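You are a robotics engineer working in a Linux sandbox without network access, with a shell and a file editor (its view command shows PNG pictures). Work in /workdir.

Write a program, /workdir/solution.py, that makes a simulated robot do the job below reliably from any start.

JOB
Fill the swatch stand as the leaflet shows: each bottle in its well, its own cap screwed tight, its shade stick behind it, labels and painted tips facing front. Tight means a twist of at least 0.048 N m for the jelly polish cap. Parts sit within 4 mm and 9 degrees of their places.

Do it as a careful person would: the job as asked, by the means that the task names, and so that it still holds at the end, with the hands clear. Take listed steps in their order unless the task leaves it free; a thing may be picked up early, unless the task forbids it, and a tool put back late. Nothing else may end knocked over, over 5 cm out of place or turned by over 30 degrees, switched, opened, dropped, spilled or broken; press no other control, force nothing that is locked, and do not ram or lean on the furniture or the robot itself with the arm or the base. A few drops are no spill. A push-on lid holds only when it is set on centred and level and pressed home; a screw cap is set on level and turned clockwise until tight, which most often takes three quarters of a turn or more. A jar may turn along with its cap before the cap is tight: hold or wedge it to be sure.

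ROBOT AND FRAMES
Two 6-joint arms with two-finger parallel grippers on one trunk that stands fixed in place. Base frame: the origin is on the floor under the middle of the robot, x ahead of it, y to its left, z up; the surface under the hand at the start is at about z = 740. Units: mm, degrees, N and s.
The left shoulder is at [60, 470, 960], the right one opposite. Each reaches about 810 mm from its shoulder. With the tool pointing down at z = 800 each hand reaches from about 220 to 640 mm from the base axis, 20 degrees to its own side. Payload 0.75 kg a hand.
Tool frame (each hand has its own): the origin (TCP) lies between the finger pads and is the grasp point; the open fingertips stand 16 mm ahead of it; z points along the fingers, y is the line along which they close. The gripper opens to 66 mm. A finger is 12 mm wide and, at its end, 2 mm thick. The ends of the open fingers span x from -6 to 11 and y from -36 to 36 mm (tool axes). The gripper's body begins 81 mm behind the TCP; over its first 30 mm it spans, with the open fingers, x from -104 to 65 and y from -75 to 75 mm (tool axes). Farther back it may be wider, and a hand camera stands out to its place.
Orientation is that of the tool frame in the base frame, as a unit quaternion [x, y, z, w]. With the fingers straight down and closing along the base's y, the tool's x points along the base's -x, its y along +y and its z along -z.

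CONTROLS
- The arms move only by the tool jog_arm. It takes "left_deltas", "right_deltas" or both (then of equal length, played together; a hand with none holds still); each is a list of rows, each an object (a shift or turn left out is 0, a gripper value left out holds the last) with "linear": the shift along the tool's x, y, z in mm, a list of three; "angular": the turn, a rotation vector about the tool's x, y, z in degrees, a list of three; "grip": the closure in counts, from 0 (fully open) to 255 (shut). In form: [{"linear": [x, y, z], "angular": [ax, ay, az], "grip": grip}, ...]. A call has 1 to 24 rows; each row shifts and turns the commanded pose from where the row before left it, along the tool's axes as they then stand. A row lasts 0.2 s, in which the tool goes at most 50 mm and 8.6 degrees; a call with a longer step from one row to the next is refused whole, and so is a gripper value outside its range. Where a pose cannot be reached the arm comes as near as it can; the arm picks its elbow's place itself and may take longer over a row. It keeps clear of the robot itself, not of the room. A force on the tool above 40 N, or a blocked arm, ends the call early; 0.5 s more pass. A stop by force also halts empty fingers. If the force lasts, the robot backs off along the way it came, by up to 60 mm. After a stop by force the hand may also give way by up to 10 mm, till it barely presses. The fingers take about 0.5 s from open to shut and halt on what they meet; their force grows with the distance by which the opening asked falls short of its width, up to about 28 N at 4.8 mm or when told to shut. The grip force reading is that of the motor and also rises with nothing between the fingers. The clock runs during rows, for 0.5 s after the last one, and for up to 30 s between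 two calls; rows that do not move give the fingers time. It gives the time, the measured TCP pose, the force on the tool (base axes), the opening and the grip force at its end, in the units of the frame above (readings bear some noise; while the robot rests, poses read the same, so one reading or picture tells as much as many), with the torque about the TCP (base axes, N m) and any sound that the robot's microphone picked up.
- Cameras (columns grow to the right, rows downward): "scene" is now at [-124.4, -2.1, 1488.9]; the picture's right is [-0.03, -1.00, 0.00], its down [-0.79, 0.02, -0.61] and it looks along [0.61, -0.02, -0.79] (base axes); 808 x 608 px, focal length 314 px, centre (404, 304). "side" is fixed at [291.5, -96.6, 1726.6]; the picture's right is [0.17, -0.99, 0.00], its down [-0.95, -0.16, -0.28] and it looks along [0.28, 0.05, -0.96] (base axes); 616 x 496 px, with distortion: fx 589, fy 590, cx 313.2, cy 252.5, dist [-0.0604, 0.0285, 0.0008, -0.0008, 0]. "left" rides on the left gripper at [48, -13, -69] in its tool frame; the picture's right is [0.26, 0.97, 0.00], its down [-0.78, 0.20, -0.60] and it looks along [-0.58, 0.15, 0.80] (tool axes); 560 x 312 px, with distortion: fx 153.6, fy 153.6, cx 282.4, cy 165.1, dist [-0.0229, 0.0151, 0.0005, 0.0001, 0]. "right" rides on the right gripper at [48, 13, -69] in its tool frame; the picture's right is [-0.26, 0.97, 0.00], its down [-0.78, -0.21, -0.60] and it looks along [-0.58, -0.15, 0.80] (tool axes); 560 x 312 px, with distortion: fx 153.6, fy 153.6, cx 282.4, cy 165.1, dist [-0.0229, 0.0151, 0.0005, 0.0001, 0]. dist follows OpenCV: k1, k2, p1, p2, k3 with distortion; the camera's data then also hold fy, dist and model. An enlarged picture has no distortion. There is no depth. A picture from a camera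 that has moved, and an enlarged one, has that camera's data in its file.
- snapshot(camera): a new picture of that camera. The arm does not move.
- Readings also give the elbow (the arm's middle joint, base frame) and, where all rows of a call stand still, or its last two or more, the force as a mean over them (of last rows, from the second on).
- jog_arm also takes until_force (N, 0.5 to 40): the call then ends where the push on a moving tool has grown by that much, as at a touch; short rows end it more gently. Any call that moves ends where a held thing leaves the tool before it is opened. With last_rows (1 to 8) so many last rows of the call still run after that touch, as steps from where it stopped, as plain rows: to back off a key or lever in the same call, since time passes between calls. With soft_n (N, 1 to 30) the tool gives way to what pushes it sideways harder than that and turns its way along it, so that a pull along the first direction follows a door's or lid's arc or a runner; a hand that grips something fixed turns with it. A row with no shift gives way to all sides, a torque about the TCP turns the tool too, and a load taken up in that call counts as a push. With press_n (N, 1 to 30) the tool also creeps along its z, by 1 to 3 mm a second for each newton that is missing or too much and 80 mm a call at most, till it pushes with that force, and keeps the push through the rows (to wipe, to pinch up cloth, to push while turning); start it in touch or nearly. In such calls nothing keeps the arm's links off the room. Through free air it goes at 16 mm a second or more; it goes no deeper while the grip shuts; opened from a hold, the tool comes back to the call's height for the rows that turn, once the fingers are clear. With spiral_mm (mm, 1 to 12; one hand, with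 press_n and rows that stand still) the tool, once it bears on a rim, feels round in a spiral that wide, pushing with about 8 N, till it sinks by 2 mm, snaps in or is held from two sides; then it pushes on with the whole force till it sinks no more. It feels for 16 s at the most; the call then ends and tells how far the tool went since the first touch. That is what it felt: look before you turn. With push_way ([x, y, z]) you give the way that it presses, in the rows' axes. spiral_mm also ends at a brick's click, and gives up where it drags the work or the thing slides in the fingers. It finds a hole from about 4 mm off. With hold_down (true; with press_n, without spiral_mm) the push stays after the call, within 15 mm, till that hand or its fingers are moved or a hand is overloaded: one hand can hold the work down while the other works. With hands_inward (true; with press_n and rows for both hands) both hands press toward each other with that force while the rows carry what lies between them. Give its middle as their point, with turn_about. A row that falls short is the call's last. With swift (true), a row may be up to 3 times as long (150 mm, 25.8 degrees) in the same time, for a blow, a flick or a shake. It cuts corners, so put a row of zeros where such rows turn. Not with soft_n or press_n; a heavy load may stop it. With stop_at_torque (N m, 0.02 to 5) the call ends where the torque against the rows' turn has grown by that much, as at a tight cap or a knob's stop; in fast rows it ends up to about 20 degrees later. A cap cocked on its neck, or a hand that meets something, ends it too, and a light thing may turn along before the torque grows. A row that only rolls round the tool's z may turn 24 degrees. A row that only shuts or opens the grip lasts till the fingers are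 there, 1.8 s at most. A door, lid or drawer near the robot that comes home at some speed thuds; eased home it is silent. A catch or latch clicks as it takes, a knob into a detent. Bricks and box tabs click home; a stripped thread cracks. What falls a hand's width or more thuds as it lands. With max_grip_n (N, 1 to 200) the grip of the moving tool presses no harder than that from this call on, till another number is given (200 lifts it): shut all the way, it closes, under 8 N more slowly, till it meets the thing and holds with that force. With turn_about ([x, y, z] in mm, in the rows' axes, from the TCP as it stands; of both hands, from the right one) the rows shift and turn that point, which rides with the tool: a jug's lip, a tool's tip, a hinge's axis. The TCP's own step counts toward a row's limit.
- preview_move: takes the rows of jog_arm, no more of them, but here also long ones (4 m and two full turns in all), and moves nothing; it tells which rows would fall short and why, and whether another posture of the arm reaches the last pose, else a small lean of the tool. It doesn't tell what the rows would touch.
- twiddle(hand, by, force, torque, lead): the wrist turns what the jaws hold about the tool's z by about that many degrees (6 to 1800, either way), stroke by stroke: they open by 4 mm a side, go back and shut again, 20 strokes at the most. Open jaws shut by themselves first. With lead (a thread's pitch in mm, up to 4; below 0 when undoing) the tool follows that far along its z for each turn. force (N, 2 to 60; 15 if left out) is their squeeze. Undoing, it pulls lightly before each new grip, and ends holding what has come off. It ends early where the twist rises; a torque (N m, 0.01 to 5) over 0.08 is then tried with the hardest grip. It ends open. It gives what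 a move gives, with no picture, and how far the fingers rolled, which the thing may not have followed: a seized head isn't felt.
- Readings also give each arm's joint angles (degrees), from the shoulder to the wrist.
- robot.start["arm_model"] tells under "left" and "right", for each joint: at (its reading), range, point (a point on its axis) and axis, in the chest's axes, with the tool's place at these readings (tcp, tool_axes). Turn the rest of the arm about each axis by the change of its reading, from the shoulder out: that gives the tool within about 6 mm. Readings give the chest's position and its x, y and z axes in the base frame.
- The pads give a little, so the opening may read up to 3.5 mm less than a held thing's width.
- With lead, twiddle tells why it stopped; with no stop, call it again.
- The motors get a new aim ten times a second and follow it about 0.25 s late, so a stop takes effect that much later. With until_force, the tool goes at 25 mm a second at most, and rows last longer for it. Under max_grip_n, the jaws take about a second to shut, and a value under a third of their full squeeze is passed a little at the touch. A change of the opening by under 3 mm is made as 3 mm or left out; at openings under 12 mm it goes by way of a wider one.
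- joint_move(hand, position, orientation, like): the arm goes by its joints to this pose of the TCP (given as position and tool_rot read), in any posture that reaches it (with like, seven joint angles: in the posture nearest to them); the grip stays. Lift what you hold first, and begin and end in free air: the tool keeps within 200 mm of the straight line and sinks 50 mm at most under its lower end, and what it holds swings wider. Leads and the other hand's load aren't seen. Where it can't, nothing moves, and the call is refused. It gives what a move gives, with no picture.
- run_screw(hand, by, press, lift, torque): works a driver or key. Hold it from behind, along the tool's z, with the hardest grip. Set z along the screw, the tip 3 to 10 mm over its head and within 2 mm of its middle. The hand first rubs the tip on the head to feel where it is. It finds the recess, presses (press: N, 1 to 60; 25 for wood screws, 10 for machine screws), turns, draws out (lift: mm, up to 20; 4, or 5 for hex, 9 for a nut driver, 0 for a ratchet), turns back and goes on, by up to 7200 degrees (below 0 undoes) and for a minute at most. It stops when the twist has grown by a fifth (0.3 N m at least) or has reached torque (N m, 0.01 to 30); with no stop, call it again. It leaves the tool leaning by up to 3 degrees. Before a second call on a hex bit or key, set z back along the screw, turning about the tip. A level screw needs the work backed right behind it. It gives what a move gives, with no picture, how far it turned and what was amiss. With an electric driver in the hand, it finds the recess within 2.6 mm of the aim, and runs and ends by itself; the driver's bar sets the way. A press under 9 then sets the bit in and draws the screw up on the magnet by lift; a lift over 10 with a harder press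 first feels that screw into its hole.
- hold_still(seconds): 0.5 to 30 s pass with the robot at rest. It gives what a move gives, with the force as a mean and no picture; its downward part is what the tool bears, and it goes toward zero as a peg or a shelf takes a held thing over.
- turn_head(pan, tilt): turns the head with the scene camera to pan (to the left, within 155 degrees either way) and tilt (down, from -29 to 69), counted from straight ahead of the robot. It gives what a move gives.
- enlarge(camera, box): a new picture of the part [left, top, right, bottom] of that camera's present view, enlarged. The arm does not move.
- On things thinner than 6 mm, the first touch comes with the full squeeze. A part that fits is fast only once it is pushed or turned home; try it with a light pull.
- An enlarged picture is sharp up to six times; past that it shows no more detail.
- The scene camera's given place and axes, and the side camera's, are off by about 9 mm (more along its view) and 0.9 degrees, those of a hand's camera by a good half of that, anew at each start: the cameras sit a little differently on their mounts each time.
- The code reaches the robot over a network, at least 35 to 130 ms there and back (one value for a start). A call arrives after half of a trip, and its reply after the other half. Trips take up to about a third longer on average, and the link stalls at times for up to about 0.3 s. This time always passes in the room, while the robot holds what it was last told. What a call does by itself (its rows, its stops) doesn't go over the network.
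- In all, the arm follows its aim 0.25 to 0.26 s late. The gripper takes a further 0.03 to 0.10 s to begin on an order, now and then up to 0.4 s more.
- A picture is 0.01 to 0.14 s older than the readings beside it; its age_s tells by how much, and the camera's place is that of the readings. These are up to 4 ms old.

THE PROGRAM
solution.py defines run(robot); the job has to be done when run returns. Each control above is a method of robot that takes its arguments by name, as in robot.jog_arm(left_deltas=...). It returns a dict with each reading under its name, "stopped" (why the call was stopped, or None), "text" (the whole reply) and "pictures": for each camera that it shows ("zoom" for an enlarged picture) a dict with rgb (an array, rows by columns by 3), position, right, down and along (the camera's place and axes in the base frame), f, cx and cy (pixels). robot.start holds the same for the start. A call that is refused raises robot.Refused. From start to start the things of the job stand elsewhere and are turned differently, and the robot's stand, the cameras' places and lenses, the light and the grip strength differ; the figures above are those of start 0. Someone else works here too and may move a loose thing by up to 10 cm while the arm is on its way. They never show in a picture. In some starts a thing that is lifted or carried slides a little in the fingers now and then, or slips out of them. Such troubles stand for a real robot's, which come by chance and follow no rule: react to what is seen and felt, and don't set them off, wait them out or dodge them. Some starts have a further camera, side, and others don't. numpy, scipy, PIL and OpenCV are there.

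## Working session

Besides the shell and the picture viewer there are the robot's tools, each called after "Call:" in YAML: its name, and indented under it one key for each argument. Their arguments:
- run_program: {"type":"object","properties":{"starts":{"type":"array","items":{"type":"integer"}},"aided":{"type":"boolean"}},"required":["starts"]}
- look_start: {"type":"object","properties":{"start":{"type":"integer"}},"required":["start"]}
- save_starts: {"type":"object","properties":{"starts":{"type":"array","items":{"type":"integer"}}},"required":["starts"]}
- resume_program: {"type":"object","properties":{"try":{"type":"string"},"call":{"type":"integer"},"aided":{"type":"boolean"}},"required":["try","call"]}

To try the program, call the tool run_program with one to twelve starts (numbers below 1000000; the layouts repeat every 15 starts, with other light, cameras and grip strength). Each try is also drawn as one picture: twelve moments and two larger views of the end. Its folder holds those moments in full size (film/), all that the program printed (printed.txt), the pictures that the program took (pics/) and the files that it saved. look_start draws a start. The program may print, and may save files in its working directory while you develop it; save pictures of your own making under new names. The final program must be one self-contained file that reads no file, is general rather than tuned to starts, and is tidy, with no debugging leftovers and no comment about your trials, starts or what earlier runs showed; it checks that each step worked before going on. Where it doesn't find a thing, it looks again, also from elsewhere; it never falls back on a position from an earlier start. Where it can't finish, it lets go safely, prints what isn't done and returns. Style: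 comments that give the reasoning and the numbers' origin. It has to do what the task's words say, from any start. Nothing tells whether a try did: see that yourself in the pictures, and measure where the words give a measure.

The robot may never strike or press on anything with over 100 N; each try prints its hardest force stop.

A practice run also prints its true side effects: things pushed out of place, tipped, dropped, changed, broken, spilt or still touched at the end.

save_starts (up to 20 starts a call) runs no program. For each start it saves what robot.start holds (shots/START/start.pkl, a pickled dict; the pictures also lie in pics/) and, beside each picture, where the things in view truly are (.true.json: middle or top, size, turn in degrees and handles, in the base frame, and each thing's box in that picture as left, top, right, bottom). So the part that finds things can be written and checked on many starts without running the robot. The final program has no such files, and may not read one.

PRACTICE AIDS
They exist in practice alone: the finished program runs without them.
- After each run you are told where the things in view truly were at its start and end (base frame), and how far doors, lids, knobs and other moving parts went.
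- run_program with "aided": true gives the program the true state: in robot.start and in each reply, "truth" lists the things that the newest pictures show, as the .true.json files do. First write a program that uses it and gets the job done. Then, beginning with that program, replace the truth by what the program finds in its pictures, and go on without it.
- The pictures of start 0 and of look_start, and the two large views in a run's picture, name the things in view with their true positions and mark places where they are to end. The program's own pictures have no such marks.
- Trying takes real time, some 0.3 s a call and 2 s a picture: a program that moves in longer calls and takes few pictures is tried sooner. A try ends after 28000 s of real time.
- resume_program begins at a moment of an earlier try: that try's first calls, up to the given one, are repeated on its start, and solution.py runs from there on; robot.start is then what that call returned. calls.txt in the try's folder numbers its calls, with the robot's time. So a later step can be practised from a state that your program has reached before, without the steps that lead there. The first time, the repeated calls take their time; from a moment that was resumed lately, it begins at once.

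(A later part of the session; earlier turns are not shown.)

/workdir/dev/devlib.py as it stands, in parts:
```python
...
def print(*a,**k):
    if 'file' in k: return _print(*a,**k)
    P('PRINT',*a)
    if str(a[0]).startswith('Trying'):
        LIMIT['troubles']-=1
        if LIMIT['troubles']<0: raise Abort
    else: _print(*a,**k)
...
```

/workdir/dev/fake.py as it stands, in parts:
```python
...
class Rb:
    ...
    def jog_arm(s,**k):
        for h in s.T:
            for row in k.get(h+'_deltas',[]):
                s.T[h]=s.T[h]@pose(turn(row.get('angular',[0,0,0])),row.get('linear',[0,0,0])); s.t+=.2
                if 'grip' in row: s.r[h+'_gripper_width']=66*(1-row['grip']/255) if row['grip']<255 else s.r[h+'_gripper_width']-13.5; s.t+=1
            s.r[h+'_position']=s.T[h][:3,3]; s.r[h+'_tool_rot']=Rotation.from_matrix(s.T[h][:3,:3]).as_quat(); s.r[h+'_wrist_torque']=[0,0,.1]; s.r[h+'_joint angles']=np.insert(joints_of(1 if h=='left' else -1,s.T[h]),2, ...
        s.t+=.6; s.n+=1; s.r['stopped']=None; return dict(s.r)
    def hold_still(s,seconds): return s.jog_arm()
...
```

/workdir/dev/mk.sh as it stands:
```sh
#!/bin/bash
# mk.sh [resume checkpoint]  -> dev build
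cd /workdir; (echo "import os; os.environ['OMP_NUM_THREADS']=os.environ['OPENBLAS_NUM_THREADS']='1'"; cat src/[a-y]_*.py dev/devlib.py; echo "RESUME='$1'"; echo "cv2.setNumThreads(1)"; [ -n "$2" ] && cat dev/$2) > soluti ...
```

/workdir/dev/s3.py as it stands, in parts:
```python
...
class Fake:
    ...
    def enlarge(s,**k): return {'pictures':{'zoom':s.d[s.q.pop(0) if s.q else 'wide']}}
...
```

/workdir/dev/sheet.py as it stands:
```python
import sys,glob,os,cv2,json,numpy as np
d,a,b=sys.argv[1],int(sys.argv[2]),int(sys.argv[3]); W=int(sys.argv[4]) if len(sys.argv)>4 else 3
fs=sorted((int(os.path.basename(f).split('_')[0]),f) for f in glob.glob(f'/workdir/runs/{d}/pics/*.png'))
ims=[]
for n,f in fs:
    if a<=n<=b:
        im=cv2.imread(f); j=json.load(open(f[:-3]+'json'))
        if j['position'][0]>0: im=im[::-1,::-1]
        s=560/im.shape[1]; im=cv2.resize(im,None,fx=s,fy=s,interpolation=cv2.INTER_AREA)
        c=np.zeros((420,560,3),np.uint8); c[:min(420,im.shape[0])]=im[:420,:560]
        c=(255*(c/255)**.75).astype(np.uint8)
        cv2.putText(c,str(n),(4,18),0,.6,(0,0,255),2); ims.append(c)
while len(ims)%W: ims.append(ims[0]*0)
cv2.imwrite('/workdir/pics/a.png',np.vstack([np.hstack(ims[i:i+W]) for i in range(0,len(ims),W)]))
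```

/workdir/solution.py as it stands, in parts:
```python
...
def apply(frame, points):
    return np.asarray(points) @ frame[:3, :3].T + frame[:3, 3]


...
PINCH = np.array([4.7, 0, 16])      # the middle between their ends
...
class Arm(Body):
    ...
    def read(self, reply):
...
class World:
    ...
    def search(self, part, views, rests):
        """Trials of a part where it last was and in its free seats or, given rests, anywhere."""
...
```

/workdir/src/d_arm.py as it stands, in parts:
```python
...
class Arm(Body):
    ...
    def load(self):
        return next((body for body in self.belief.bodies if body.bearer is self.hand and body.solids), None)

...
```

```bash
cd /workdir; cat > dev/scenes.py <<'E'
import sys,glob,json,os
fs=sorted((int(os.path.basename(f).split('_')[0]),f) for f in glob.glob(f'/workdir/runs/{sys.argv[1]}/pics/*.json'))
lo=int(sys.argv[2]) if len(sys.argv)>2 else 0
print(*[('S' if json.load(open(f))['position'][0]<0 else 'L' if json.load(open(f))['position'][1]>-48 else 'R')+str(n) for n,f in fs if n>=lo])
E
python dev/scenes.py 048_start750014 1050 | cut -c1-1500
```

```text
R1055 R1065 R1070 R1073 R1075 R1078 L1082 L1083 L1085 L1086 L1088 L1089 L1093 L1100 L1102 L1104 L1107 L1111 R1112 L1114 R1115 L1120 R1121 L1125 L1129 L1131 L1133 S1143 S1144 S1145 S1146 S1147 S1148 S1149 S1150 S1151 S1152 S1153 S1154 L1157 L1159 L1161 L1164 L1166 L1168 S1177 S1178 S1179 S1180 S1181 S1182 S1183 S1184 S1185 S1186 S1187 S1188 L1191 L1193 L1196 S1206 S1207 S1208 S1209 S1210 S1211 S1212 S1213 S1214 S1215 S1216 S1217 L1220 L1222 L1224 L1226 L1228 S1237 S1238 S1239 S1240 S1241 S1242 S1243 S1244 S1245 S1246 S1247 S1248 L1252 L1254 L1256 L1258 L1261 L1265 L1267 L1270 L1273 L1275 L1278 L1281 L1285 L1287 L1289 S1299 S1300 S1301 S1302 S1303 S1304 S1305 S1306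 S1307 S1308 S1309 S1310 R1315 R1317 R1319 R1321 R1324 L1327 L1328 L1330 L1331 L1334 L1335 L1339 L1349 L1351 L1353 L1355 L1358 L1362 R1363 L1365 R1366 L1368 R1369 L1373 L1379 L1381 L1383 L1386 L1390 L1391 L1393 L1394 R1399 L1400 R1404 L1412 L1414 L1416 L1419 L1423 R1424 L1426 R1427 L1429 R1430 L1434 L1441 L1443 L1445 L1448 R1452 L1453 R1455 L1456 R1464 L1465 R1469 R1472 R1474 R1476 R1479 R1481 L1482 R1484 L1485 R1493 L1494 R1498 S1503 S1504 S1505 S1506 S1507 S1508 S1509 S1510 S1511 S1512 S1513 S1514 L1516 L1520 L1522 L1524 L1526 L1528 S1540 S1541 S1542 S1543 S1544 S1545 S1546 S1547 S1548 S1549 S1550 S1551 L1555 L1557 L1561 L1563 L1565 L1567 L1569 S1580 S1581 S1582 S1583 S1584 S1585 S1586 S1587 S1588 S1589 S1590 S1591 L1594 L1596 L1599 S1609 S1610 S1611 S1612 S1613 S1614 S1615 S1616 S1617 S1618 S1619 S1620 L1623 L1625 
```

```bash
cd /workdir; python dev/sheet.py 048_start750014 1125 1145; cp pics/a.png pics/b.png;  python dev/sheet.py 048_start750014 1157 1179
```

```text
(no output)
```

View /workdir/pics/b.png

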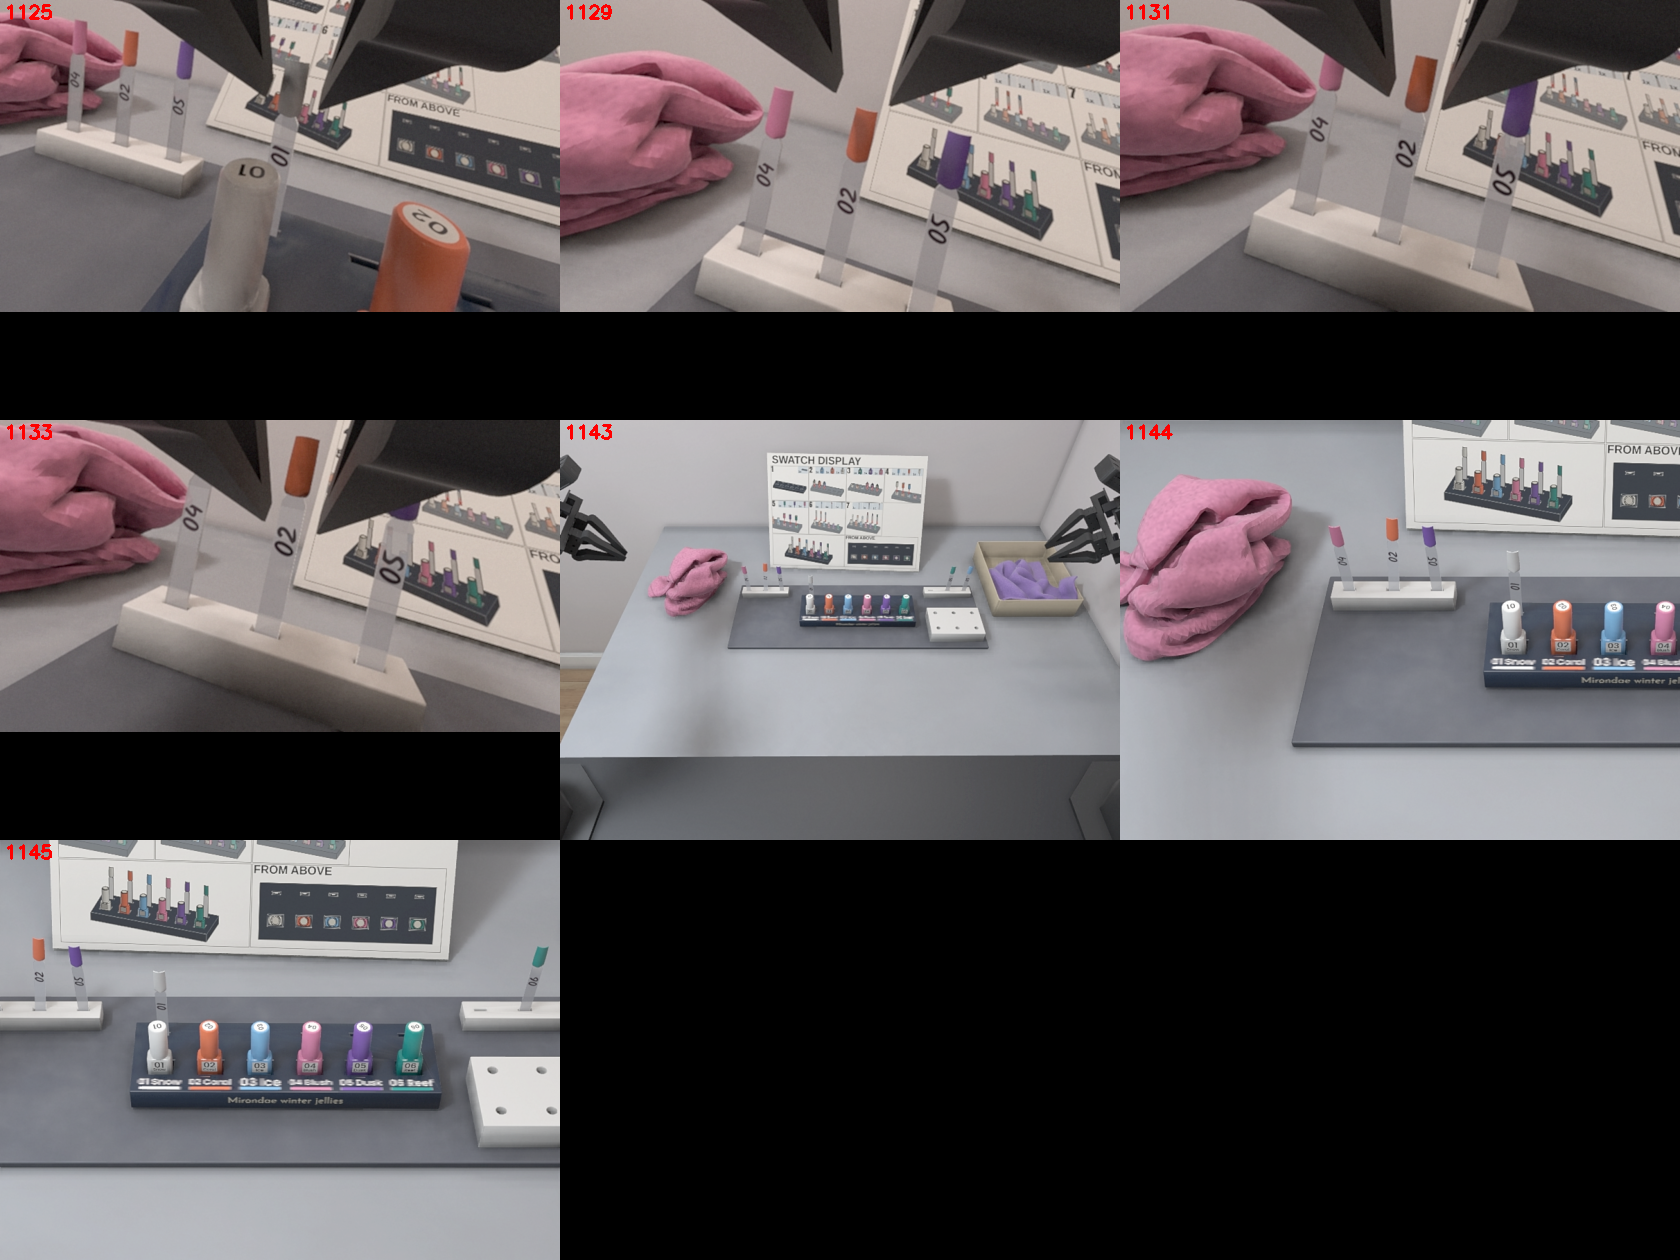

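View /workdir/pics/a.png

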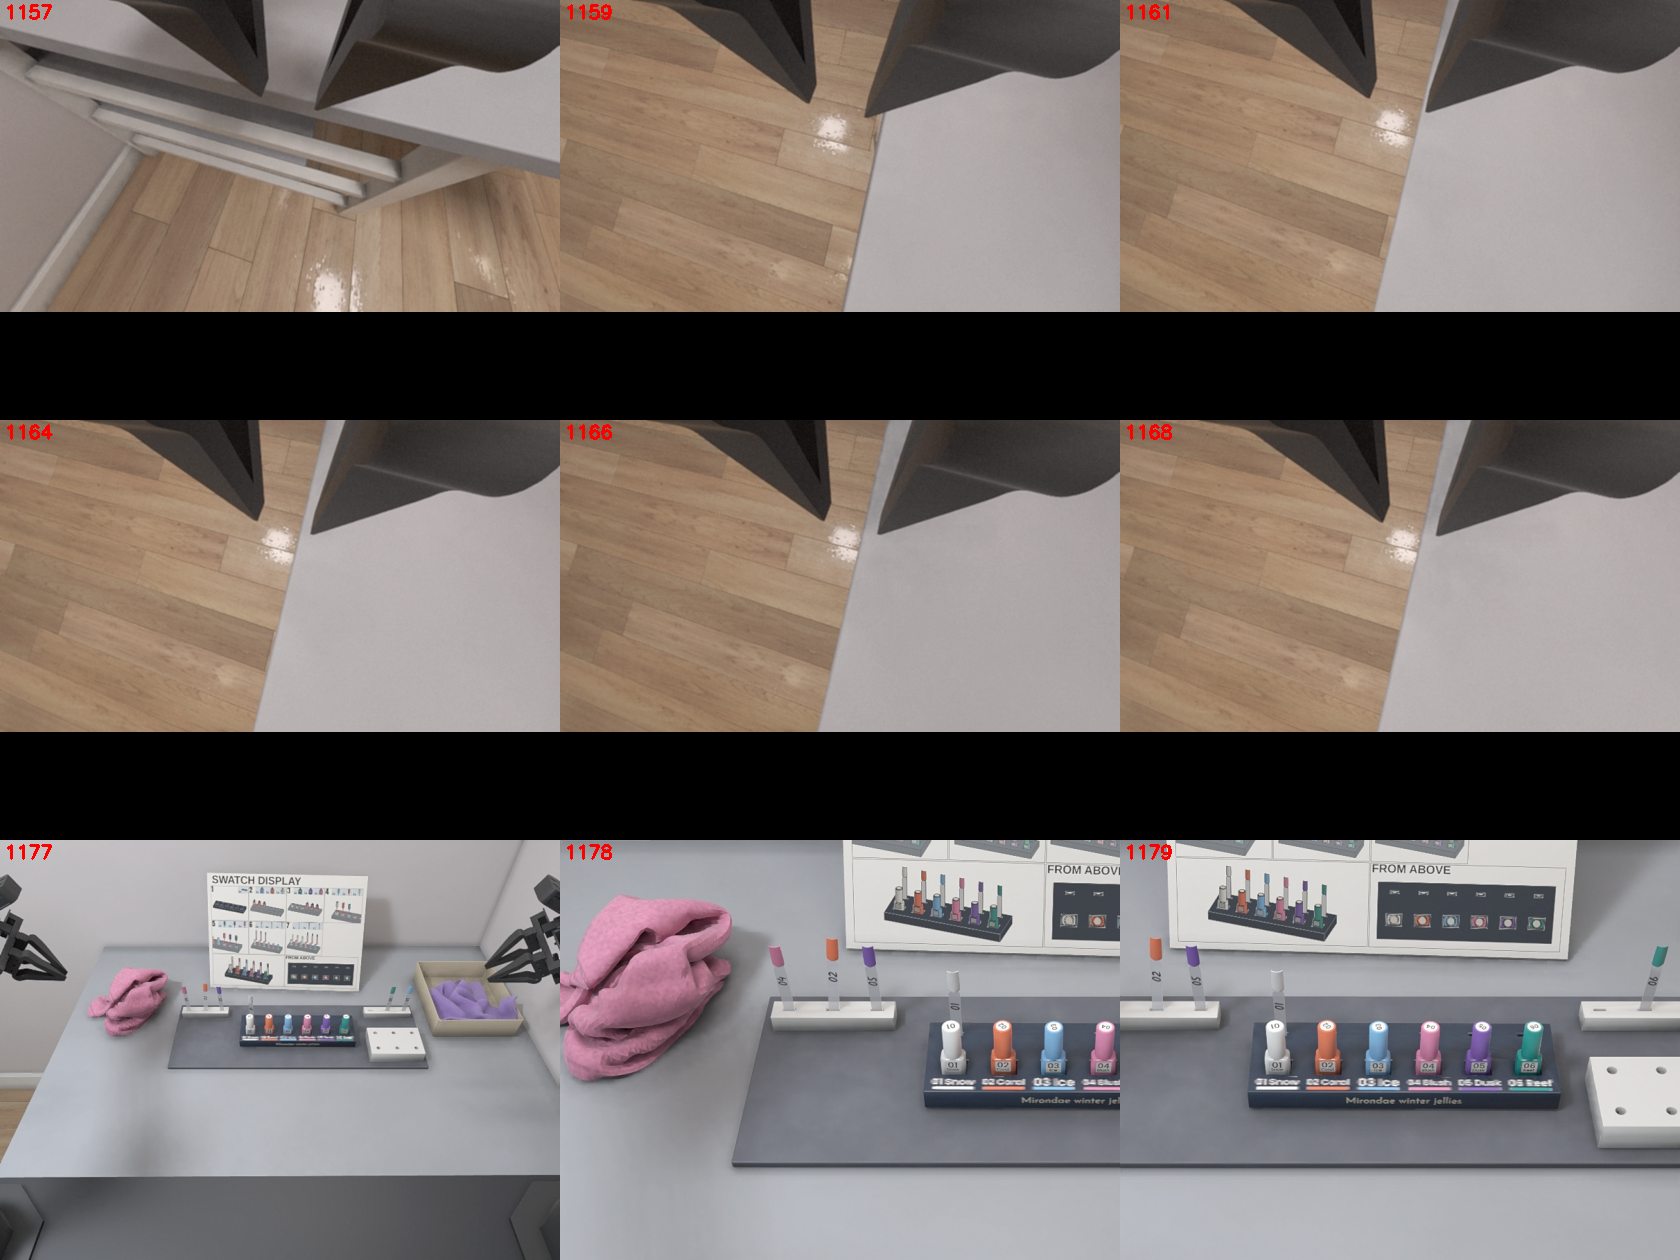

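```bash
cd /workdir; dev/mk.sh "" && echo built
```

```text
built
```

Call:
run_program:
  starts: [750014,600003]
  aided: true

```text
start 750014: the program ran to its end; ended at 2643 s after 1294 calls; force stops 0; side effects: none; picture: runs/049_start750014/film.png
truly, at the start (base frame, mm): jelly polish bottle middle [573.0, 187.0, 768.0], turned -90.0 degrees; shade stick middle [666.0, -243.0, 800.0], turned -90.0 degrees; jelly polish bottle middle [523.0, 142.0, 768.0], turned -90.0 degrees; shade stick middle [666.0, 190.0, 800.0], turned -90.0 degrees; jelly polish bottle middle [557.0, 232.0, 768.0], turned 4.0 degrees; shade stick middle [666.0, -329.0, 800.0], turned -90.0 degrees; jelly polish bottle middle [523.0, 232.0, 768.0], turned -90.0 degrees; shade stick middle [666.0, 233.0, 800.0], turned -90.0 degrees; jelly polish bottle middle [573.0, 142.0, 768.0], turned -90.0 degrees; shade stick middle [666.0, 147.0, 800.0], turned -90.0 degrees; jelly polish bottle middle [509.0, 181.0, 768.0], turned 33.0 degrees; shade stick middle [666.0, -286.0, 800.0], turned -90.0 degrees; jelly polish cap middle [523.0, -328.0, 782.0], turned -90.0 degrees; jelly polish cap middle [573.0, -283.0, 782.0], turned -90.0 degrees; jelly polish cap middle [523.0, -238.0, 782.0], turned -90.0 degrees; jelly polish cap middle [573.0, -328.0, 782.0], turned -90.0 degrees
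truly, at the end (base frame, mm): jelly polish bottle middle [582.0, 68.0, 779.0], turned -91.0 degrees; shade stick middle [624.0, 67.0, 804.0], turned -90.0 degrees; jelly polish bottle middle [582.0, 22.0, 779.0], turned -90.0 degrees; shade stick middle [626.0, 21.0, 804.0], turned -93.0 degrees; jelly polish bottle middle [583.0, -25.0, 779.0], turned -90.0 degrees; shade stick middle [624.0, -25.0, 804.0], turned -89.0 degrees; jelly polish bottle middle [582.0, -71.0, 779.0], turned -91.0 degrees; shade stick middle [626.0, -71.0, 804.0], turned -89.0 degrees; jelly polish bottle middle [583.0, -116.0, 779.0], turned -91.0 degrees; shade stick middle [628.0, -116.0, 804.0], turned -90.0 degrees; jelly polish bottle middle [583.0, -162.0, 779.0], turned -91.0 degrees; shade stick middle [628.0, -163.0, 804.0], turned -90.0 degrees; jelly polish cap middle [582.0, 68.0, 794.0], turned 106.0 degrees; jelly polish cap middle [582.0, 22.0, 794.0], turned 149.0 degrees; jelly polish cap middle [583.0, -25.0, 794.0], turned 15.0 degrees; jelly polish cap middle [582.0, -71.0, 794.0], turned 73.0 degrees
The stand is filled and the caps are tight.

start 600003: the program ran to its end; ended at 2667 s after 1288 calls; force stops 0; side effects: none; picture: runs/049_start600003/film.png
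truly, at the start (base frame, mm): jelly polish bottle middle [573.0, 187.0, 768.0], turned -90.0 degrees; shade stick middle [666.0, -243.0, 800.0], turned -90.0 degrees; jelly polish bottle middle [523.0, 142.0, 768.0], turned -90.0 degrees; shade stick middle [666.0, 190.0, 800.0], turned -90.0 degrees; jelly polish bottle middle [573.0, 232.0, 768.0], turned -90.0 degrees; shade stick middle [666.0, -329.0, 800.0], turned -90.0 degrees; jelly polish bottle middle [523.0, 232.0, 768.0], turned -90.0 degrees; shade stick middle [666.0, 233.0, 800.0], turned -90.0 degrees; jelly polish bottle middle [573.0, 142.0, 768.0], turned -90.0 degrees; shade stick middle [666.0, 147.0, 800.0], turned -90.0 degrees; jelly polish bottle middle [523.0, 187.0, 768.0], turned -90.0 degrees; shade stick middle [666.0, -286.0, 800.0], turned -90.0 degrees; jelly polish cap middle [523.0, -328.0, 782.0], turned -90.0 degrees; jelly polish cap middle [573.0, -283.0, 782.0], turned -90.0 degrees; jelly polish cap middle [523.0, -238.0, 782.0], turned -90.0 degrees; jelly polish cap middle [573.0, -328.0, 782.0], turned -90.0 degrees
truly, at the end (base frame, mm): jelly polish bottle middle [584.0, 67.0, 779.0], turned -91.0 degrees; shade stick middle [630.0, 66.0, 804.0], turned -91.0 degrees; jelly polish bottle middle [583.0, 20.0, 779.0], turned -90.0 degrees; shade stick middle [625.0, 19.0, 804.0], turned -91.0 degrees; jelly polish bottle middle [582.0, -26.0, 779.0], turned -91.0 degrees; shade stick middle [629.0, -26.0, 804.0], turned -91.0 degrees; jelly polish bottle middle [582.0, -72.0, 779.0], turned -91.0 degrees; shade stick middle [624.0, -72.0, 804.0], turned -91.0 degrees; jelly polish bottle middle [581.0, -118.0, 779.0], turned -91.0 degrees; shade stick middle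 [626.0, -118.0, 804.0], turned -90.0 degrees; jelly polish bottle middle [581.0, -164.0, 779.0], turned -91.0 degrees; shade stick middle [625.0, -164.0, 804.0], turned -91.0 degrees; jelly polish cap middle [584.0, 67.0, 794.0], turned 75.0 degrees; jelly polish cap middle [583.0, 20.0, 794.0], turned 33.0 degrees; jelly polish cap middle [582.0, -26.0, 794.0], turned 46.0 degrees; jelly polish cap middle [582.0, -72.0, 794.0], turned 60.0 degrees
The stand is filled and the caps are tight.
```

```bash
cd /workdir; cp final_v1.py solution.py; grep -A9 "^TAKE stick 02" runs/049_start750014/out.txt | cut -c1-230 | head -11; grep -A9 "^TAKE stick 01" runs/049_start600003/out.txt | cut -c1-230 | head -10; cat > dev/t7.py <<'E'
import sys,re,glob,pickle,numpy as np
np.set_printoptions(precision=1,suppress=True,linewidth=200)
src=''.join(open(f).read() for f in sorted(glob.glob('/workdir/src/[a-b]_*.py'))); exec(src)
# in-hand place of each stick at the first view of the following PUT (with the across view), against the planned grasp
for f in sorted(sum((glob.glob(f'/workdir/runs/{r}_*/out.txt') for r in sys.argv[1:]),[])):
    L=open(f).read().split('\n'); d=f[:-7]; out=[]
    for i,l in enumerate(L):
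        if not l.startswith('TAKE stick'): continue
        sh=int(l.split()[2])-1; plan=L[i+1].split()
        if 'plan' not in plan[0]: continue
        x=float(re.search(r'\[\s*(-?[\d.]+)',L[i+1]).group(1))
        j=next((j for j in range(i+1,len(L)) if L[j][:1].isupper()),None)
        if x<70 or j is None or not L[j].startswith('PUT'): continue
        hs=[m for m in L[j+1:j+8] if m.startswith('  held')]
        if len(hs)<2: continue
        try: st=pickle.load(open(d+'v%03d.pkl'%int(hs[1].split()[1]),'rb'))['state']
        except Exception: continue
        P=st['bodies'][-6+sh][1]; T=np.linalg.inv(P); p=apply(T,PINCH); z=T[:3,2]
        out.append('%s%d t%s:%.1f'%(plan[1][0],sh+1,plan[3],p[0]+5*abs(T[0,0])))
    print(f.split('/')[-2][-6:],*out)
E
python dev/t7.py 039 040 041 049
```

```text
TAKE stick 02 Coral  #1078 clock 2178 real 3508 cpu 246 stand [-1.8  0.7 -0.1]
 plan left tilt 58 res 12 elbow 77 [ 84. 241. -22.  -2.   0.  -1.]  cpu 0.1
  see 327 #1080 8..8. 1.5 0.85 d [-0.  -0.  -0.  -0.1 -0.6  0.1] at [ 83.8 240.2 -21.6  -2.    0.2  -0.6] TRUE-est [-0.6 -2.4 -0.4] y-90.0 t4
   nudge (-1.0 -0.7 -0)
  see 328 #1082 6..9. 0.5 0.78/0.84 d [ 0.  -0.1 -0.1 -0.  -0.   0. ] at [ 83.8 240.2 -21.5  -2.    0.2  -0.8] TRUE-est [-0.5 -2.4 -0.4] y-90.0 t4
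   nudge (-0.8 0.1 -0)
  glance 329 9..6. 1.5
  shut 9.40 21.20
  held 330 #1087 8..8. 0.1 0.87 d [ 0.4 -0.9  0.5  1.1 -0.5  0.1] at [ 84.5 237.3   6.6  -2.9  -0.   -0.6] TRUE-est [ 0.6 -1.3 -0.5] y-90.0 t3
PUT stick 02 Coral  #1087 clock 2193 real 3529 cpu 247 stand [-1.8  0.5 -0.1]
TAKE stick 01 Snow  #1003 clock 2060 real 3339 cpu 243 stand [-3.2  0.9 -0.5]
 plan right tilt 64 res 11 elbow 90 [  84. -194.  -22.   -2.   -0.    0.]  cpu 0.3
  see 289 #1007 9...8 2.2 0.79/0.79/0.56/0.47/0.55/0.46/0.43/0.32/0.56/0.47/0.55/0.46/0.43/0.32/0.38/0.33/0.86/0.54/0.71/0.50/0.57/0.36/0.57 d [-0.  -0.1  0.2 -0.  -0.2  0.3] at [  84.2 -194.6  -21.3   -2.1   -0.1    0.6] TRUE-est
   nudge (-0.0 0.1 -0)
  see 290 #1009 9...7 0.5 0.91 d [ 0.  -0.1 -0.3 -0.2 -0.   0.1] at [  84.  -194.6  -21.3   -2.2   -0.1    0.3] TRUE-est [-0.6 -0.3 -0.7] y-90.0 t4
   nudge (-0.9 0.2 -0)
  glance 291 ....6 0.4
  shut 9.40 21.60
  held 292 #1014 9...9 0.2 0.83 d [ 0.1 -2.5 -0.2  3.   0.1 -0.2] at [  85.  -194.2    7.1   -4.4   -0.    -0.2] TRUE-est [-0.6 -0.8 -0.9] y-90.0 t3
PUT stick 01 Snow  #1014 clock 2082 real 3371 cpu 249 stand [-3.1  0.9 -0.5]
rt1024 r1 t64:10.1 l2 t58:6.6 r3 t58:4.9 l4 t64:5.9 l5 t52:6.8 r6 t30:3.9
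rt1025 r1 t64:8.2 l2 t58:7.4 r3 t58:6.5 l4 t58:7.4 l5 t52:6.4 r6 t30:6.6
rt1028 r1 t58:2.4 l2 t58:8.2 r3 t58:6.4 l4 t64:6.7 l5 t52:7.0 r6 t30:5.1
rt1029 r1 t64:6.8 l2 t58:5.5 r3 t58:6.2 l4 t64:6.8 l5 t59:7.3 r6 t31:5.6
rt1031 r1 t64:7.1 l2 t52:5.8 r3 t58:4.0 l4 t52:4.5 l5 t52:6.6 r6 t30:6.0
rt1032 r1 t52:7.1 r3 t68:5.6 l4 t50:5.9 l5 t62:6.4 r6 t36:6.1
rt1033 r1 t64:6.6 l2 t70:5.4 r3 t64:7.4 l4 t65:5.1 l5 t53:5.9
rt1034 r1 t64:7.5 l2 t70:5.6 r3 t64:5.8 l4 t64:5.7 l5 t53:6.1 r6 t38:6.4
rt1038 r1 t64:7.4 l2 t58:5.8 r3 t64:7.1 l4 t64:7.9 l5 t52:7.1 r6 t30:4.1
rt1047 r1 t52:8.1 l2 t58:5.9 r3 t64:6.7 l4 t52:8.3 l5 t52:7.2 r6 t38:5.1
rt1048 r1 t64:6.1 l2 t58:5.9 r3 t64:3.8 l4 t64:6.3 l5 t52:6.3 r6 t38:5.9
rt1049 r1 t64:6.8 l2 t58:6.0 r3 t64:7.9 l4 t64:6.3 l5 t52:5.5 r6 t38:6.3
300000 r1 t64:8.6 l2 t58:6.6 r3 t64:7.3 l4 t58:8.0 l5 t52:6.7 r6 t30:4.7
300001 r1 t64:6.5 l2 t58:5.4 r3 t58:3.5 l4 t64:2.9 l5 t52:6.4 r6 t30:5.1
300002 r1 t64:6.7 l2 t58:6.9 r3 t58:6.5 l4 t58:7.3 l5 t53:7.8 r6 t30:5.5
300004 r1 t64:7.0 l2 t52:6.7 r3 t58:7.6 l4 t58:9.5 l5 t52:8.9 r6 t30:6.5
300005 r1 t64:7.2 l2 t58:6.2 r3 t58:6.5 l4 t52:7.4 l5 t52:8.0 r6 t30:6.6
300006 r1 t59:7.3 l2 t58:3.5 r3 t58:4.3 l4 t64:5.9 l5 t58:6.7 r6 t30:5.9
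300007 r1 t64:8.1 l2 t52:6.5 r3 t58:6.6 l4 t64:6.5 l5 t52:8.4 r6 t30:5.9
300008 r1 t64:6.9 l2 t52:6.3 r3 t58:6.8 l4 t58:6.8 l5 t52:7.5 r6 t30:6.7
300009 r1 t64:7.6 l2 t58:7.5 r3 t58:6.4 l4 t64:6.1 l5 t58:7.1 r6 t30:6.1
300010 r1 t58:9.7 l2 t52:7.7 r3 t58:6.9 l4 t64:7.5 l5 t52:6.9 r6 t30:5.8
300011 r1 t58:7.0 l2 t58:5.2 r3 t58:5.8 l4 t52:6.7 l5 t52:6.3 r6 t30:6.5
300013 r1 t64:6.8 l2 t58:6.6 r3 t64:5.9 l4 t64:8.1 l5 t52:7.3 r6 t38:5.3
600003 r1 t64:6.5 l2 t58:6.3 r3 t64:4.7 l4 t64:6.9 l5 t52:6.1 r6 t30:5.2
750014 r1 t64:7.9 l2 t58:6.3 r3 t64:5.7 l4 t64:7.2 l5 t52:7.1 r6 t38:5.4
```

```bash
cd /workdir; python - <<'E'
import cv2,pickle,numpy as np,json
g=lambda im:(255*(im/255)**.8).astype(np.uint8)
def raw(d,n): return g(cv2.imread(f'runs/{d}/pics/{n}_zoom.png')[::-1,::-1])
def dev(d,n): return g(pickle.load(open(f'runs/{d}/v{n}.pkl','rb'))['picture']['rgb'][::-1,::-1,::-1])
a=[raw('048_start750014',1133),dev('049_start750014',329),raw('047_start600003',1055),dev('049_start600003',291)]
print([x.shape for x in a])
a=[cv2.resize(x,(800,446)) for x in a]
cv2.imwrite('pics/a.png',np.vstack([np.hstack(a[:2]),np.hstack(a[2:])]))
for d,n in(('048_start750014',1133),('047_start600003',1055)): print(json.load(open(f'runs/{d}/pics/{n}_zoom.json')))
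for d,n in(('049_start750014',329),('049_start600003',291)): print({k:v for k,v in pickle.load(open(f'runs/{d}/v{n}.pkl','rb'))['picture'].items() if k!='rgb'})
E
```

```text
[(312, 560, 3), (312, 560, 3), (312, 560, 3), (312, 560, 3)]
{'position': [568.4, 173.9, 825.8], 'right': [-0.1173, 0.9676, -0.2235], 'down': [-0.0683, 0.2166, 0.9738], 'along': [0.9907, 0.1295, 0.0407], 'f': 228.8, 'cx': 266.7, 'cy': 243.3, 'age_s': 0.044}
{'position': [548.8, -213.7, 806.9], 'right': [0.0162, 0.9813, 0.1914], 'down': [-0.1517, -0.1868, 0.9706], 'along': [0.9883, -0.0447, 0.1459], 'f': 228.8, 'cx': 306.9, 'cy': 247.6, 'age_s': 0.029}
{'position': array([567.8, 175.3, 825.5]), 'right': array([-0.1148,  0.9675, -0.2255]), 'down': array([-0.0667,  0.2189,  0.9735]), 'along': array([0.9911, 0.1268, 0.0394]), 'f': 228.7, 'cx': 269.4, 'cy': 241.8, 'age_s': 0.028}
{'position': array([ 549.6, -216.3,  810.9]), 'right': array([0.0095, 0.9804, 0.1967]), 'down': array([-0.1237, -0.194 ,  0.9731]), 'along': array([ 0.9922, -0.0335,  0.1195]), 'f': 228.9, 'cx': 305.5, 'cy': 247.8, 'age_s': 0.024}
```

View /workdir/pics/a.png

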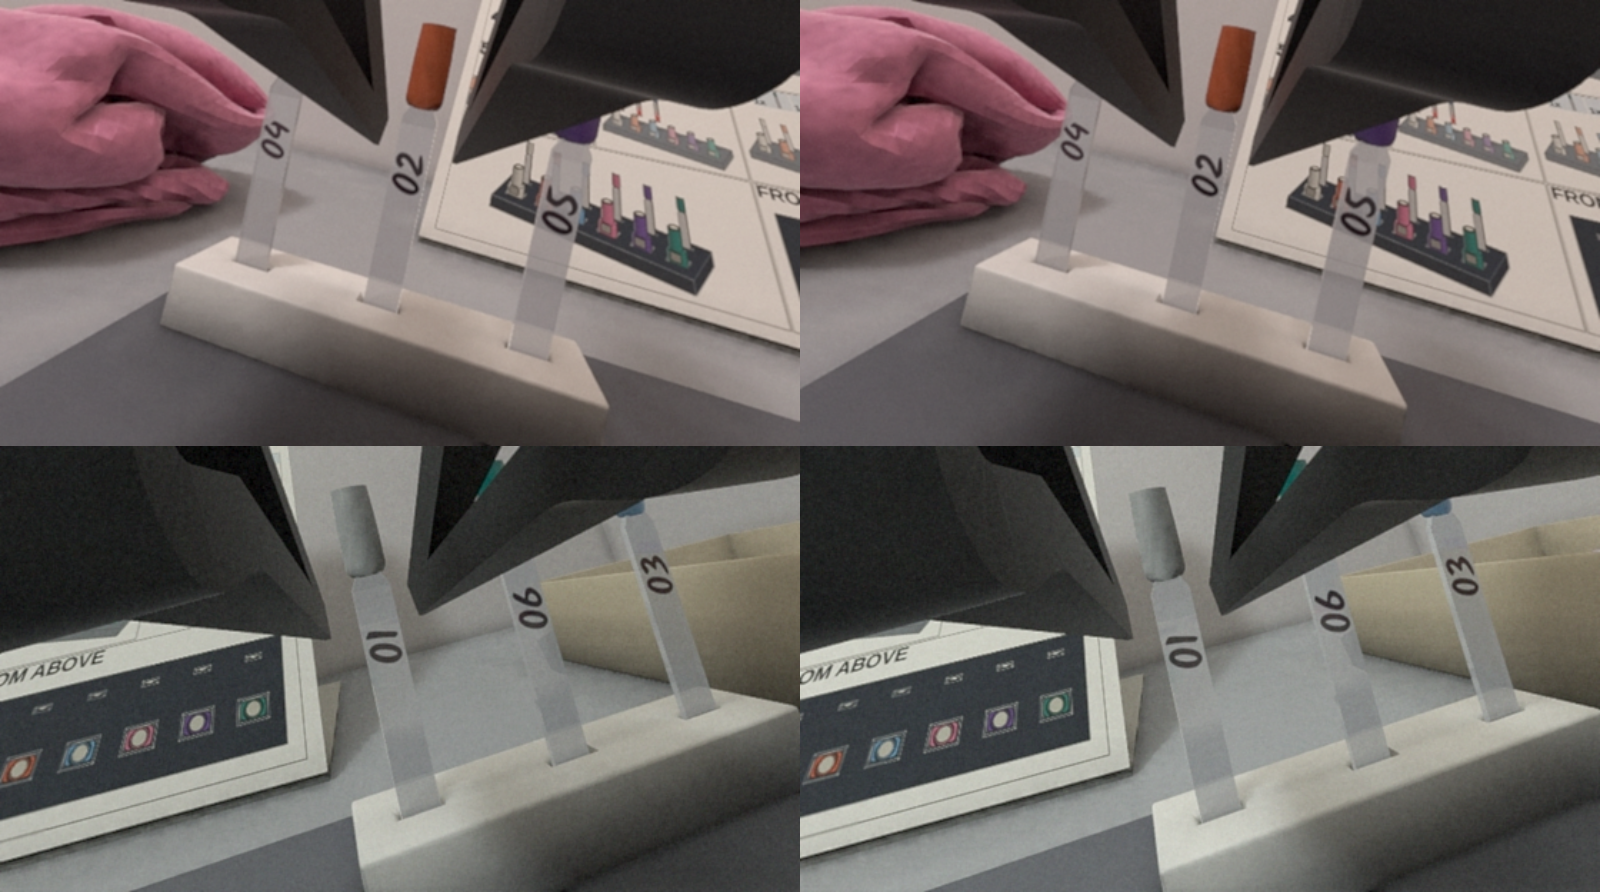

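```bash
cd /workdir; cat > dev/callof.py <<'E'
import sys,glob,os
d='/workdir/runs/'+sys.argv[1]; pics=sorted(int(os.path.basename(f).split('_')[0]) for f in glob.glob(d+'/pics/*_zoom.png'))
L=open(d+'/calls.txt').read().split('\n'); calls=[i for i,l in enumerate(L) if 'enlarge' in l]
i=calls[pics.index(int(sys.argv[2]))]; print(len(pics),len(calls)); print(*L[i-3:i+7],sep='\n')
E
python dev/callof.py 048_start750014 1133; python dev/callof.py 047_start600003 1055
cat > solution.py <<'E'
import numpy as np
def run(robot):
    def show(tag,r): print(tag,r['clock'],r['left_position'],r['left_gripper_width'],r['left_grip_force'],r['left_force'],r['stopped'])
    r=robot.hold_still(seconds=0.5); show('start',r)
    robot.enlarge(camera='left',box=[140,20,420,176])
    r=robot.jog_arm(left_deltas=[{'grip':255}],max_grip_n=24); show('shut',r); print(r['text'][:600])
    r=robot.enlarge(camera='left',box=[140,20,420,176])
    print([t for t in r['truth']['things'] if 'stick' in t['name']] if isinstance(r['truth'],dict) else [t for t in r['truth'] if 'stick' in t['name']])
E
```

```text
685 685
1065 2111.7 s jog_arm
1066 2111.9 s enlarge
1067 2114.7 s jog_arm
1068 2114.9 s enlarge
1069 2116.5 s jog_arm
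1070 2117.3 s jog_arm
1071 2118.4 s jog_arm
1072 2121.4 s jog_arm
1073 2122.2 s jog_arm
1074 2123.3 s jog_arm
415 415
987 1994.6 s jog_arm
988 1994.8 s enlarge
989 1998.0 s jog_arm
990 1998.1 s enlarge
991 1999.9 s jog_arm
992 2000.8 s jog_arm
993 2001.8 s jog_arm
994 2002.6 s jog_arm
995 2003.7 s jog_arm
996 2006.9 s jog_arm
```

Call:
resume_program:
  try: "048_start750014"
  call: 1068
  aided: true

```text
start 750014: the program ran to its end; ended at 2118 s after 4 calls; force stops 0; side effects: sw stick is still touched; picture: runs/050_start750014/film.png
truly, at the start (base frame, mm): jelly polish bottle middle [573.0, 187.0, 768.0], turned -90.0 degrees; shade stick middle [666.0, -243.0, 800.0], turned -90.0 degrees; jelly polish bottle middle [523.0, 142.0, 768.0], turned -90.0 degrees; shade stick middle [666.0, 190.0, 800.0], turned -90.0 degrees; jelly polish bottle middle [557.0, 232.0, 768.0], turned 4.0 degrees; shade stick middle [666.0, -329.0, 800.0], turned -90.0 degrees; jelly polish bottle middle [523.0, 232.0, 768.0], turned -90.0 degrees; shade stick middle [666.0, 233.0, 800.0], turned -90.0 degrees; jelly polish bottle middle [573.0, 142.0, 768.0], turned -90.0 degrees; shade stick middle [666.0, 147.0, 800.0], turned -90.0 degrees; jelly polish bottle middle [509.0, 181.0, 768.0], turned 33.0 degrees; shade stick middle [666.0, -286.0, 800.0], turned -90.0 degrees; jelly polish cap middle [523.0, -328.0, 782.0], turned -90.0 degrees; jelly polish cap middle [573.0, -283.0, 782.0], turned -90.0 degrees; jelly polish cap middle [523.0, -238.0, 782.0], turned -90.0 degrees; jelly polish cap middle [573.0, -328.0, 782.0], turned -90.0 degrees
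truly, at the end (base frame, mm): jelly polish bottle middle [584.0, 67.0, 779.0], turned -91.0 degrees; shade stick middle [625.0, 66.0, 804.0], turned -90.0 degrees; jelly polish bottle middle [584.0, 21.0, 779.0], turned -91.0 degrees; shade stick middle [665.0, 189.0, 800.0], turned -90.0 degrees; jelly polish bottle middle [583.0, -25.0, 779.0], turned -90.0 degrees; shade stick middle [665.0, -329.0, 800.0], turned -90.0 degrees; jelly polish bottle middle [583.0, -71.0, 779.0], turned -91.0 degrees; shade stick middle [665.0, 233.0, 800.0], turned -90.0 degrees; jelly polish bottle middle [583.0, -117.0, 779.0], turned -90.0 degrees; shade stick middle [665.0, 147.0, 800.0], turned -90.0 degrees; jelly polish bottle middle [583.0, -163.0, 779.0], turned -91.0 degrees; shade stick middle [665.0, -286.0, 800.0], turned -90.0 degrees; jelly polish cap middle [584.0, 67.0, 794.0], turned 104.0 degrees; jelly polish cap middle [584.0, 21.0, 794.0], turned 44.0 degrees; jelly polish cap middle [583.0, -25.0, 794.0], turned 15.0 degrees; jelly polish cap middle [583.0, -71.0, 794.0], turned 75.0 degrees
start 2116.0 [653.8, 183.9, 827.9] 22.3 0.1 [-2.8, 1.7, 2.3] None
shut 2117.4 [653.9, 183.7, 828.0] 9.4 21.0 [-5.0, 2.2, 2.3] None
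clock: 2117.4
left_position: [653.9, 183.7, 828.0]
left_tool_rot: [0.009, 0.88, -0.01, 0.475]
left_force: [-5.0, 2.2, 2.3]
left_mean force: [-3.66, 2.01, 1.78]
left_wrist_torque: [0.08, 0.15, 0.02]
left_gripper_width: 9.4
left_grip_force: 21.0
left_joint angles: [33.4, 49.2, 0.0, 76.0, -85.1, 26.0, 103.8]
left_elbow: [282.0, 324.1, 1111.0]
right_position: [450.0, -380.9, 1054.0]
right_tool_rot: [-0.575, 0.716, 0.254, 0.304]
right_force: [0.1, 0.0, -0.5]
right_mean force: [-0.43, 0.02, -0.19]
right_wrist_torque: [0.01, 0.01, -0.01]
right_gripper_width: 22.3
right_grip_force: 0.2
right_joint ang
[{'name': 'shade stick', 'centre': [625.0, 66.0, 804.0], 'size': [11.0, 3.0, 100.0], 'yaw': -90.0, 'tilt': 3, 'foot_top_z': [754.0, 854.0]}, {'name': 'shade stick', 'centre': [665.0, 189.0, 800.0], 'size': [11.0, 3.0, 100.0], 'yaw': -90.0, 'tilt': 4, 'foot_top_z': [750.0, 850.0]}, {'name': 'shade stick', 'centre': [665.0, -329.0, 800.0], 'size': [11.0, 3.0, 100.0], 'yaw': -90.0, 'tilt': 4, 'foot_top_z': [750.0, 850.0]}, {'name': 'shade stick', 'centre': [665.0, 233.0, 800.0], 'size': [11.0, 3.0, 100.0], 'yaw': -90.0, 'tilt': 4, 'foot_top_z': [750.0, 850.0]}, {'name': 'shade stick', 'centre': [665.0, 147.0, 800.0], 'size': [11.0, 3.0, 100.0], 'yaw': -90.0, 'tilt': 4, 'foot_top_z': [750.0, 850.0]}, {'name': 'shade stick', 'centre': [665.0, -286.0, 800.0], 'size': [11.0, 3.0, 100.0], 'yaw': -90.0, 'tilt': 4, 'foot_top_z': [750.0, 850.0]}]
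```

```bash
cd /workdir; cat > solution.py <<'E'
import numpy as np,time
def run(robot):
    def stick():
        r=robot.enlarge(camera='left',box=[140,20,420,176]); T=r['truth']; T=T['things'] if isinstance(T,dict) else T
        t=min((t for t in T if 'stick' in t['name']),key=lambda t:abs(t['centre'][1]-188)); return t['centre'],t['yaw'],t['tilt']
    rng=np.random.default_rng(1); out=[]
    time.sleep(0.2)
    for k in range(150):
        r=robot.jog_arm(left_deltas=[{'grip':255}],max_grip_n=24); w=r['left_gripper_width']
        out.append('%.1f'%w)
        if w<6:
            print('MISS',k,r['clock'],r['left_position'],r['left_force'],r['left_grip_force'],stick()); break
        robot.jog_arm(left_deltas=[{'grip':165}])
        if k>10:
            d=np.round(rng.normal(size=3)*(1,1.5,1),1); new=d-(last if k>11 else 0); last=d
            robot.jog_arm(left_deltas=[{'linear':[0,0,-8]},{},{'linear':(new+(0,0,4)).tolist()},{'linear':[0,0,4]},{}])
    print(*out); print(stick())
E
```

```text
(no output)
```

Call:
resume_program:
  try: "048_start750014"
  call: 1068
  aided: true

```text
start 750014: the program ran to its end; ended at 2127 s after 11 calls; force stops 0; side effects: sw stick is still touched; picture: runs/051_start750014/film.png
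truly, at the start (base frame, mm): jelly polish bottle middle [573.0, 187.0, 768.0], turned -90.0 degrees; shade stick middle [666.0, -243.0, 800.0], turned -90.0 degrees; jelly polish bottle middle [523.0, 142.0, 768.0], turned -90.0 degrees; shade stick middle [666.0, 190.0, 800.0], turned -90.0 degrees; jelly polish bottle middle [557.0, 232.0, 768.0], turned 4.0 degrees; shade stick middle [666.0, -329.0, 800.0], turned -90.0 degrees; jelly polish bottle middle [523.0, 232.0, 768.0], turned -90.0 degrees; shade stick middle [666.0, 233.0, 800.0], turned -90.0 degrees; jelly polish bottle middle [573.0, 142.0, 768.0], turned -90.0 degrees; shade stick middle [666.0, 147.0, 800.0], turned -90.0 degrees; jelly polish bottle middle [509.0, 181.0, 768.0], turned 33.0 degrees; shade stick middle [666.0, -286.0, 800.0], turned -90.0 degrees; jelly polish cap middle [523.0, -328.0, 782.0], turned -90.0 degrees; jelly polish cap middle [573.0, -283.0, 782.0], turned -90.0 degrees; jelly polish cap middle [523.0, -238.0, 782.0], turned -90.0 degrees; jelly polish cap middle [573.0, -328.0, 782.0], turned -90.0 degrees
truly, at the end (base frame, mm): jelly polish bottle middle [584.0, 67.0, 779.0], turned -91.0 degrees; shade stick middle [625.0, 66.0, 804.0], turned -90.0 degrees; jelly polish bottle middle [584.0, 21.0, 779.0], turned -91.0 degrees; shade stick middle [671.0, 189.0, 800.0], turned -90.0 degrees; jelly polish bottle middle [583.0, -25.0, 779.0], turned -90.0 degrees; shade stick middle [665.0, -329.0, 800.0], turned -90.0 degrees; jelly polish bottle middle [583.0, -71.0, 779.0], turned -91.0 degrees; shade stick middle [665.0, 233.0, 800.0], turned -90.0 degrees; jelly polish bottle middle [583.0, -117.0, 779.0], turned -90.0 degrees; shade stick middle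 [665.0, 147.0, 800.0], turned -90.0 degrees; jelly polish bottle middle [583.0, -163.0, 779.0], turned -91.0 degrees; shade stick middle [665.0, -286.0, 800.0], turned -90.0 degrees; jelly polish cap middle [584.0, 67.0, 794.0], turned 104.0 degrees; jelly polish cap middle [584.0, 21.0, 794.0], turned 44.0 degrees; jelly polish cap middle [583.0, -25.0, 794.0], turned 15.0 degrees; jelly polish cap middle [583.0, -71.0, 794.0], turned 75.0 degrees
MISS 4 2126.5 [653.5, 183.0, 828.0] [-1.0, 0.4, -0.5] 18.4 ([671.0, 189.0, 800.0], -90.0, 4)
9.4 9.4 9.4 9.3 0.0
([671.0, 189.0, 800.0], -90.0, 4)
```

```bash
cd /workdir; cat > solution.py <<'E'
import numpy as np,time
def run(robot):
    def stick():
        r=robot.enlarge(camera='left',box=[140,20,420,176]); T=r['truth']; T=T['things'] if isinstance(T,dict) else T
        t=min((t for t in T if 'stick' in t['name']),key=lambda t:abs(t['centre'][1]-188)); return t['centre']
    F=np.array([-.53,0,.85]); Yv=np.array([0,1.,0]); at=np.zeros(3)
    def go(*stops):
        nonlocal at
        rows=[]
        for s in stops:
            d=np.round((s-at)/2,1); rows+=[{'linear':d.tolist()}]*2; at=at+2*d
        return robot.jog_arm(left_deltas=rows+[{}])
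    rng=np.random.default_rng(1)
    out={}
    for k in range(22):
      for depth,gentle in((0,0),(0,1),(4,0),(4,1)):
        y=rng.normal()*1.2*Yv
        r=go(-12*F+y,depth*F+y); x=r['left_position'][0]
        if gentle: robot.jog_arm(left_deltas=[{'grip':255}],max_grip_n=5)
        r=robot.jog_arm(left_deltas=[{'grip':255}],max_grip_n=24); w=r['left_gripper_width']
        c=stick(); out.setdefault((depth,gentle),[]).append((x,c[0]-665,w))
        if w<6:
            robot.jog_arm(left_deltas=[{'grip':165}]); go(10*F); robot.jog_arm(left_deltas=[{'grip':255}],max_grip_n=5)
        go(at-(c[0]-665)*1.5*F-3*F); robot.jog_arm(left_deltas=[{'grip':165}])
    for k,v in out.items():
        v=np.array(v); print(k,'x %.1f+-%.1f'%(v[:,0].mean(),v[:,0].std()),'pushed',*['%d%s'%(a,'!' if w<6 else '') for _,a,w in v],'w %.1f'%np.median(v[:,2]))
    print(stick())
E
```

```text
(no output)
```

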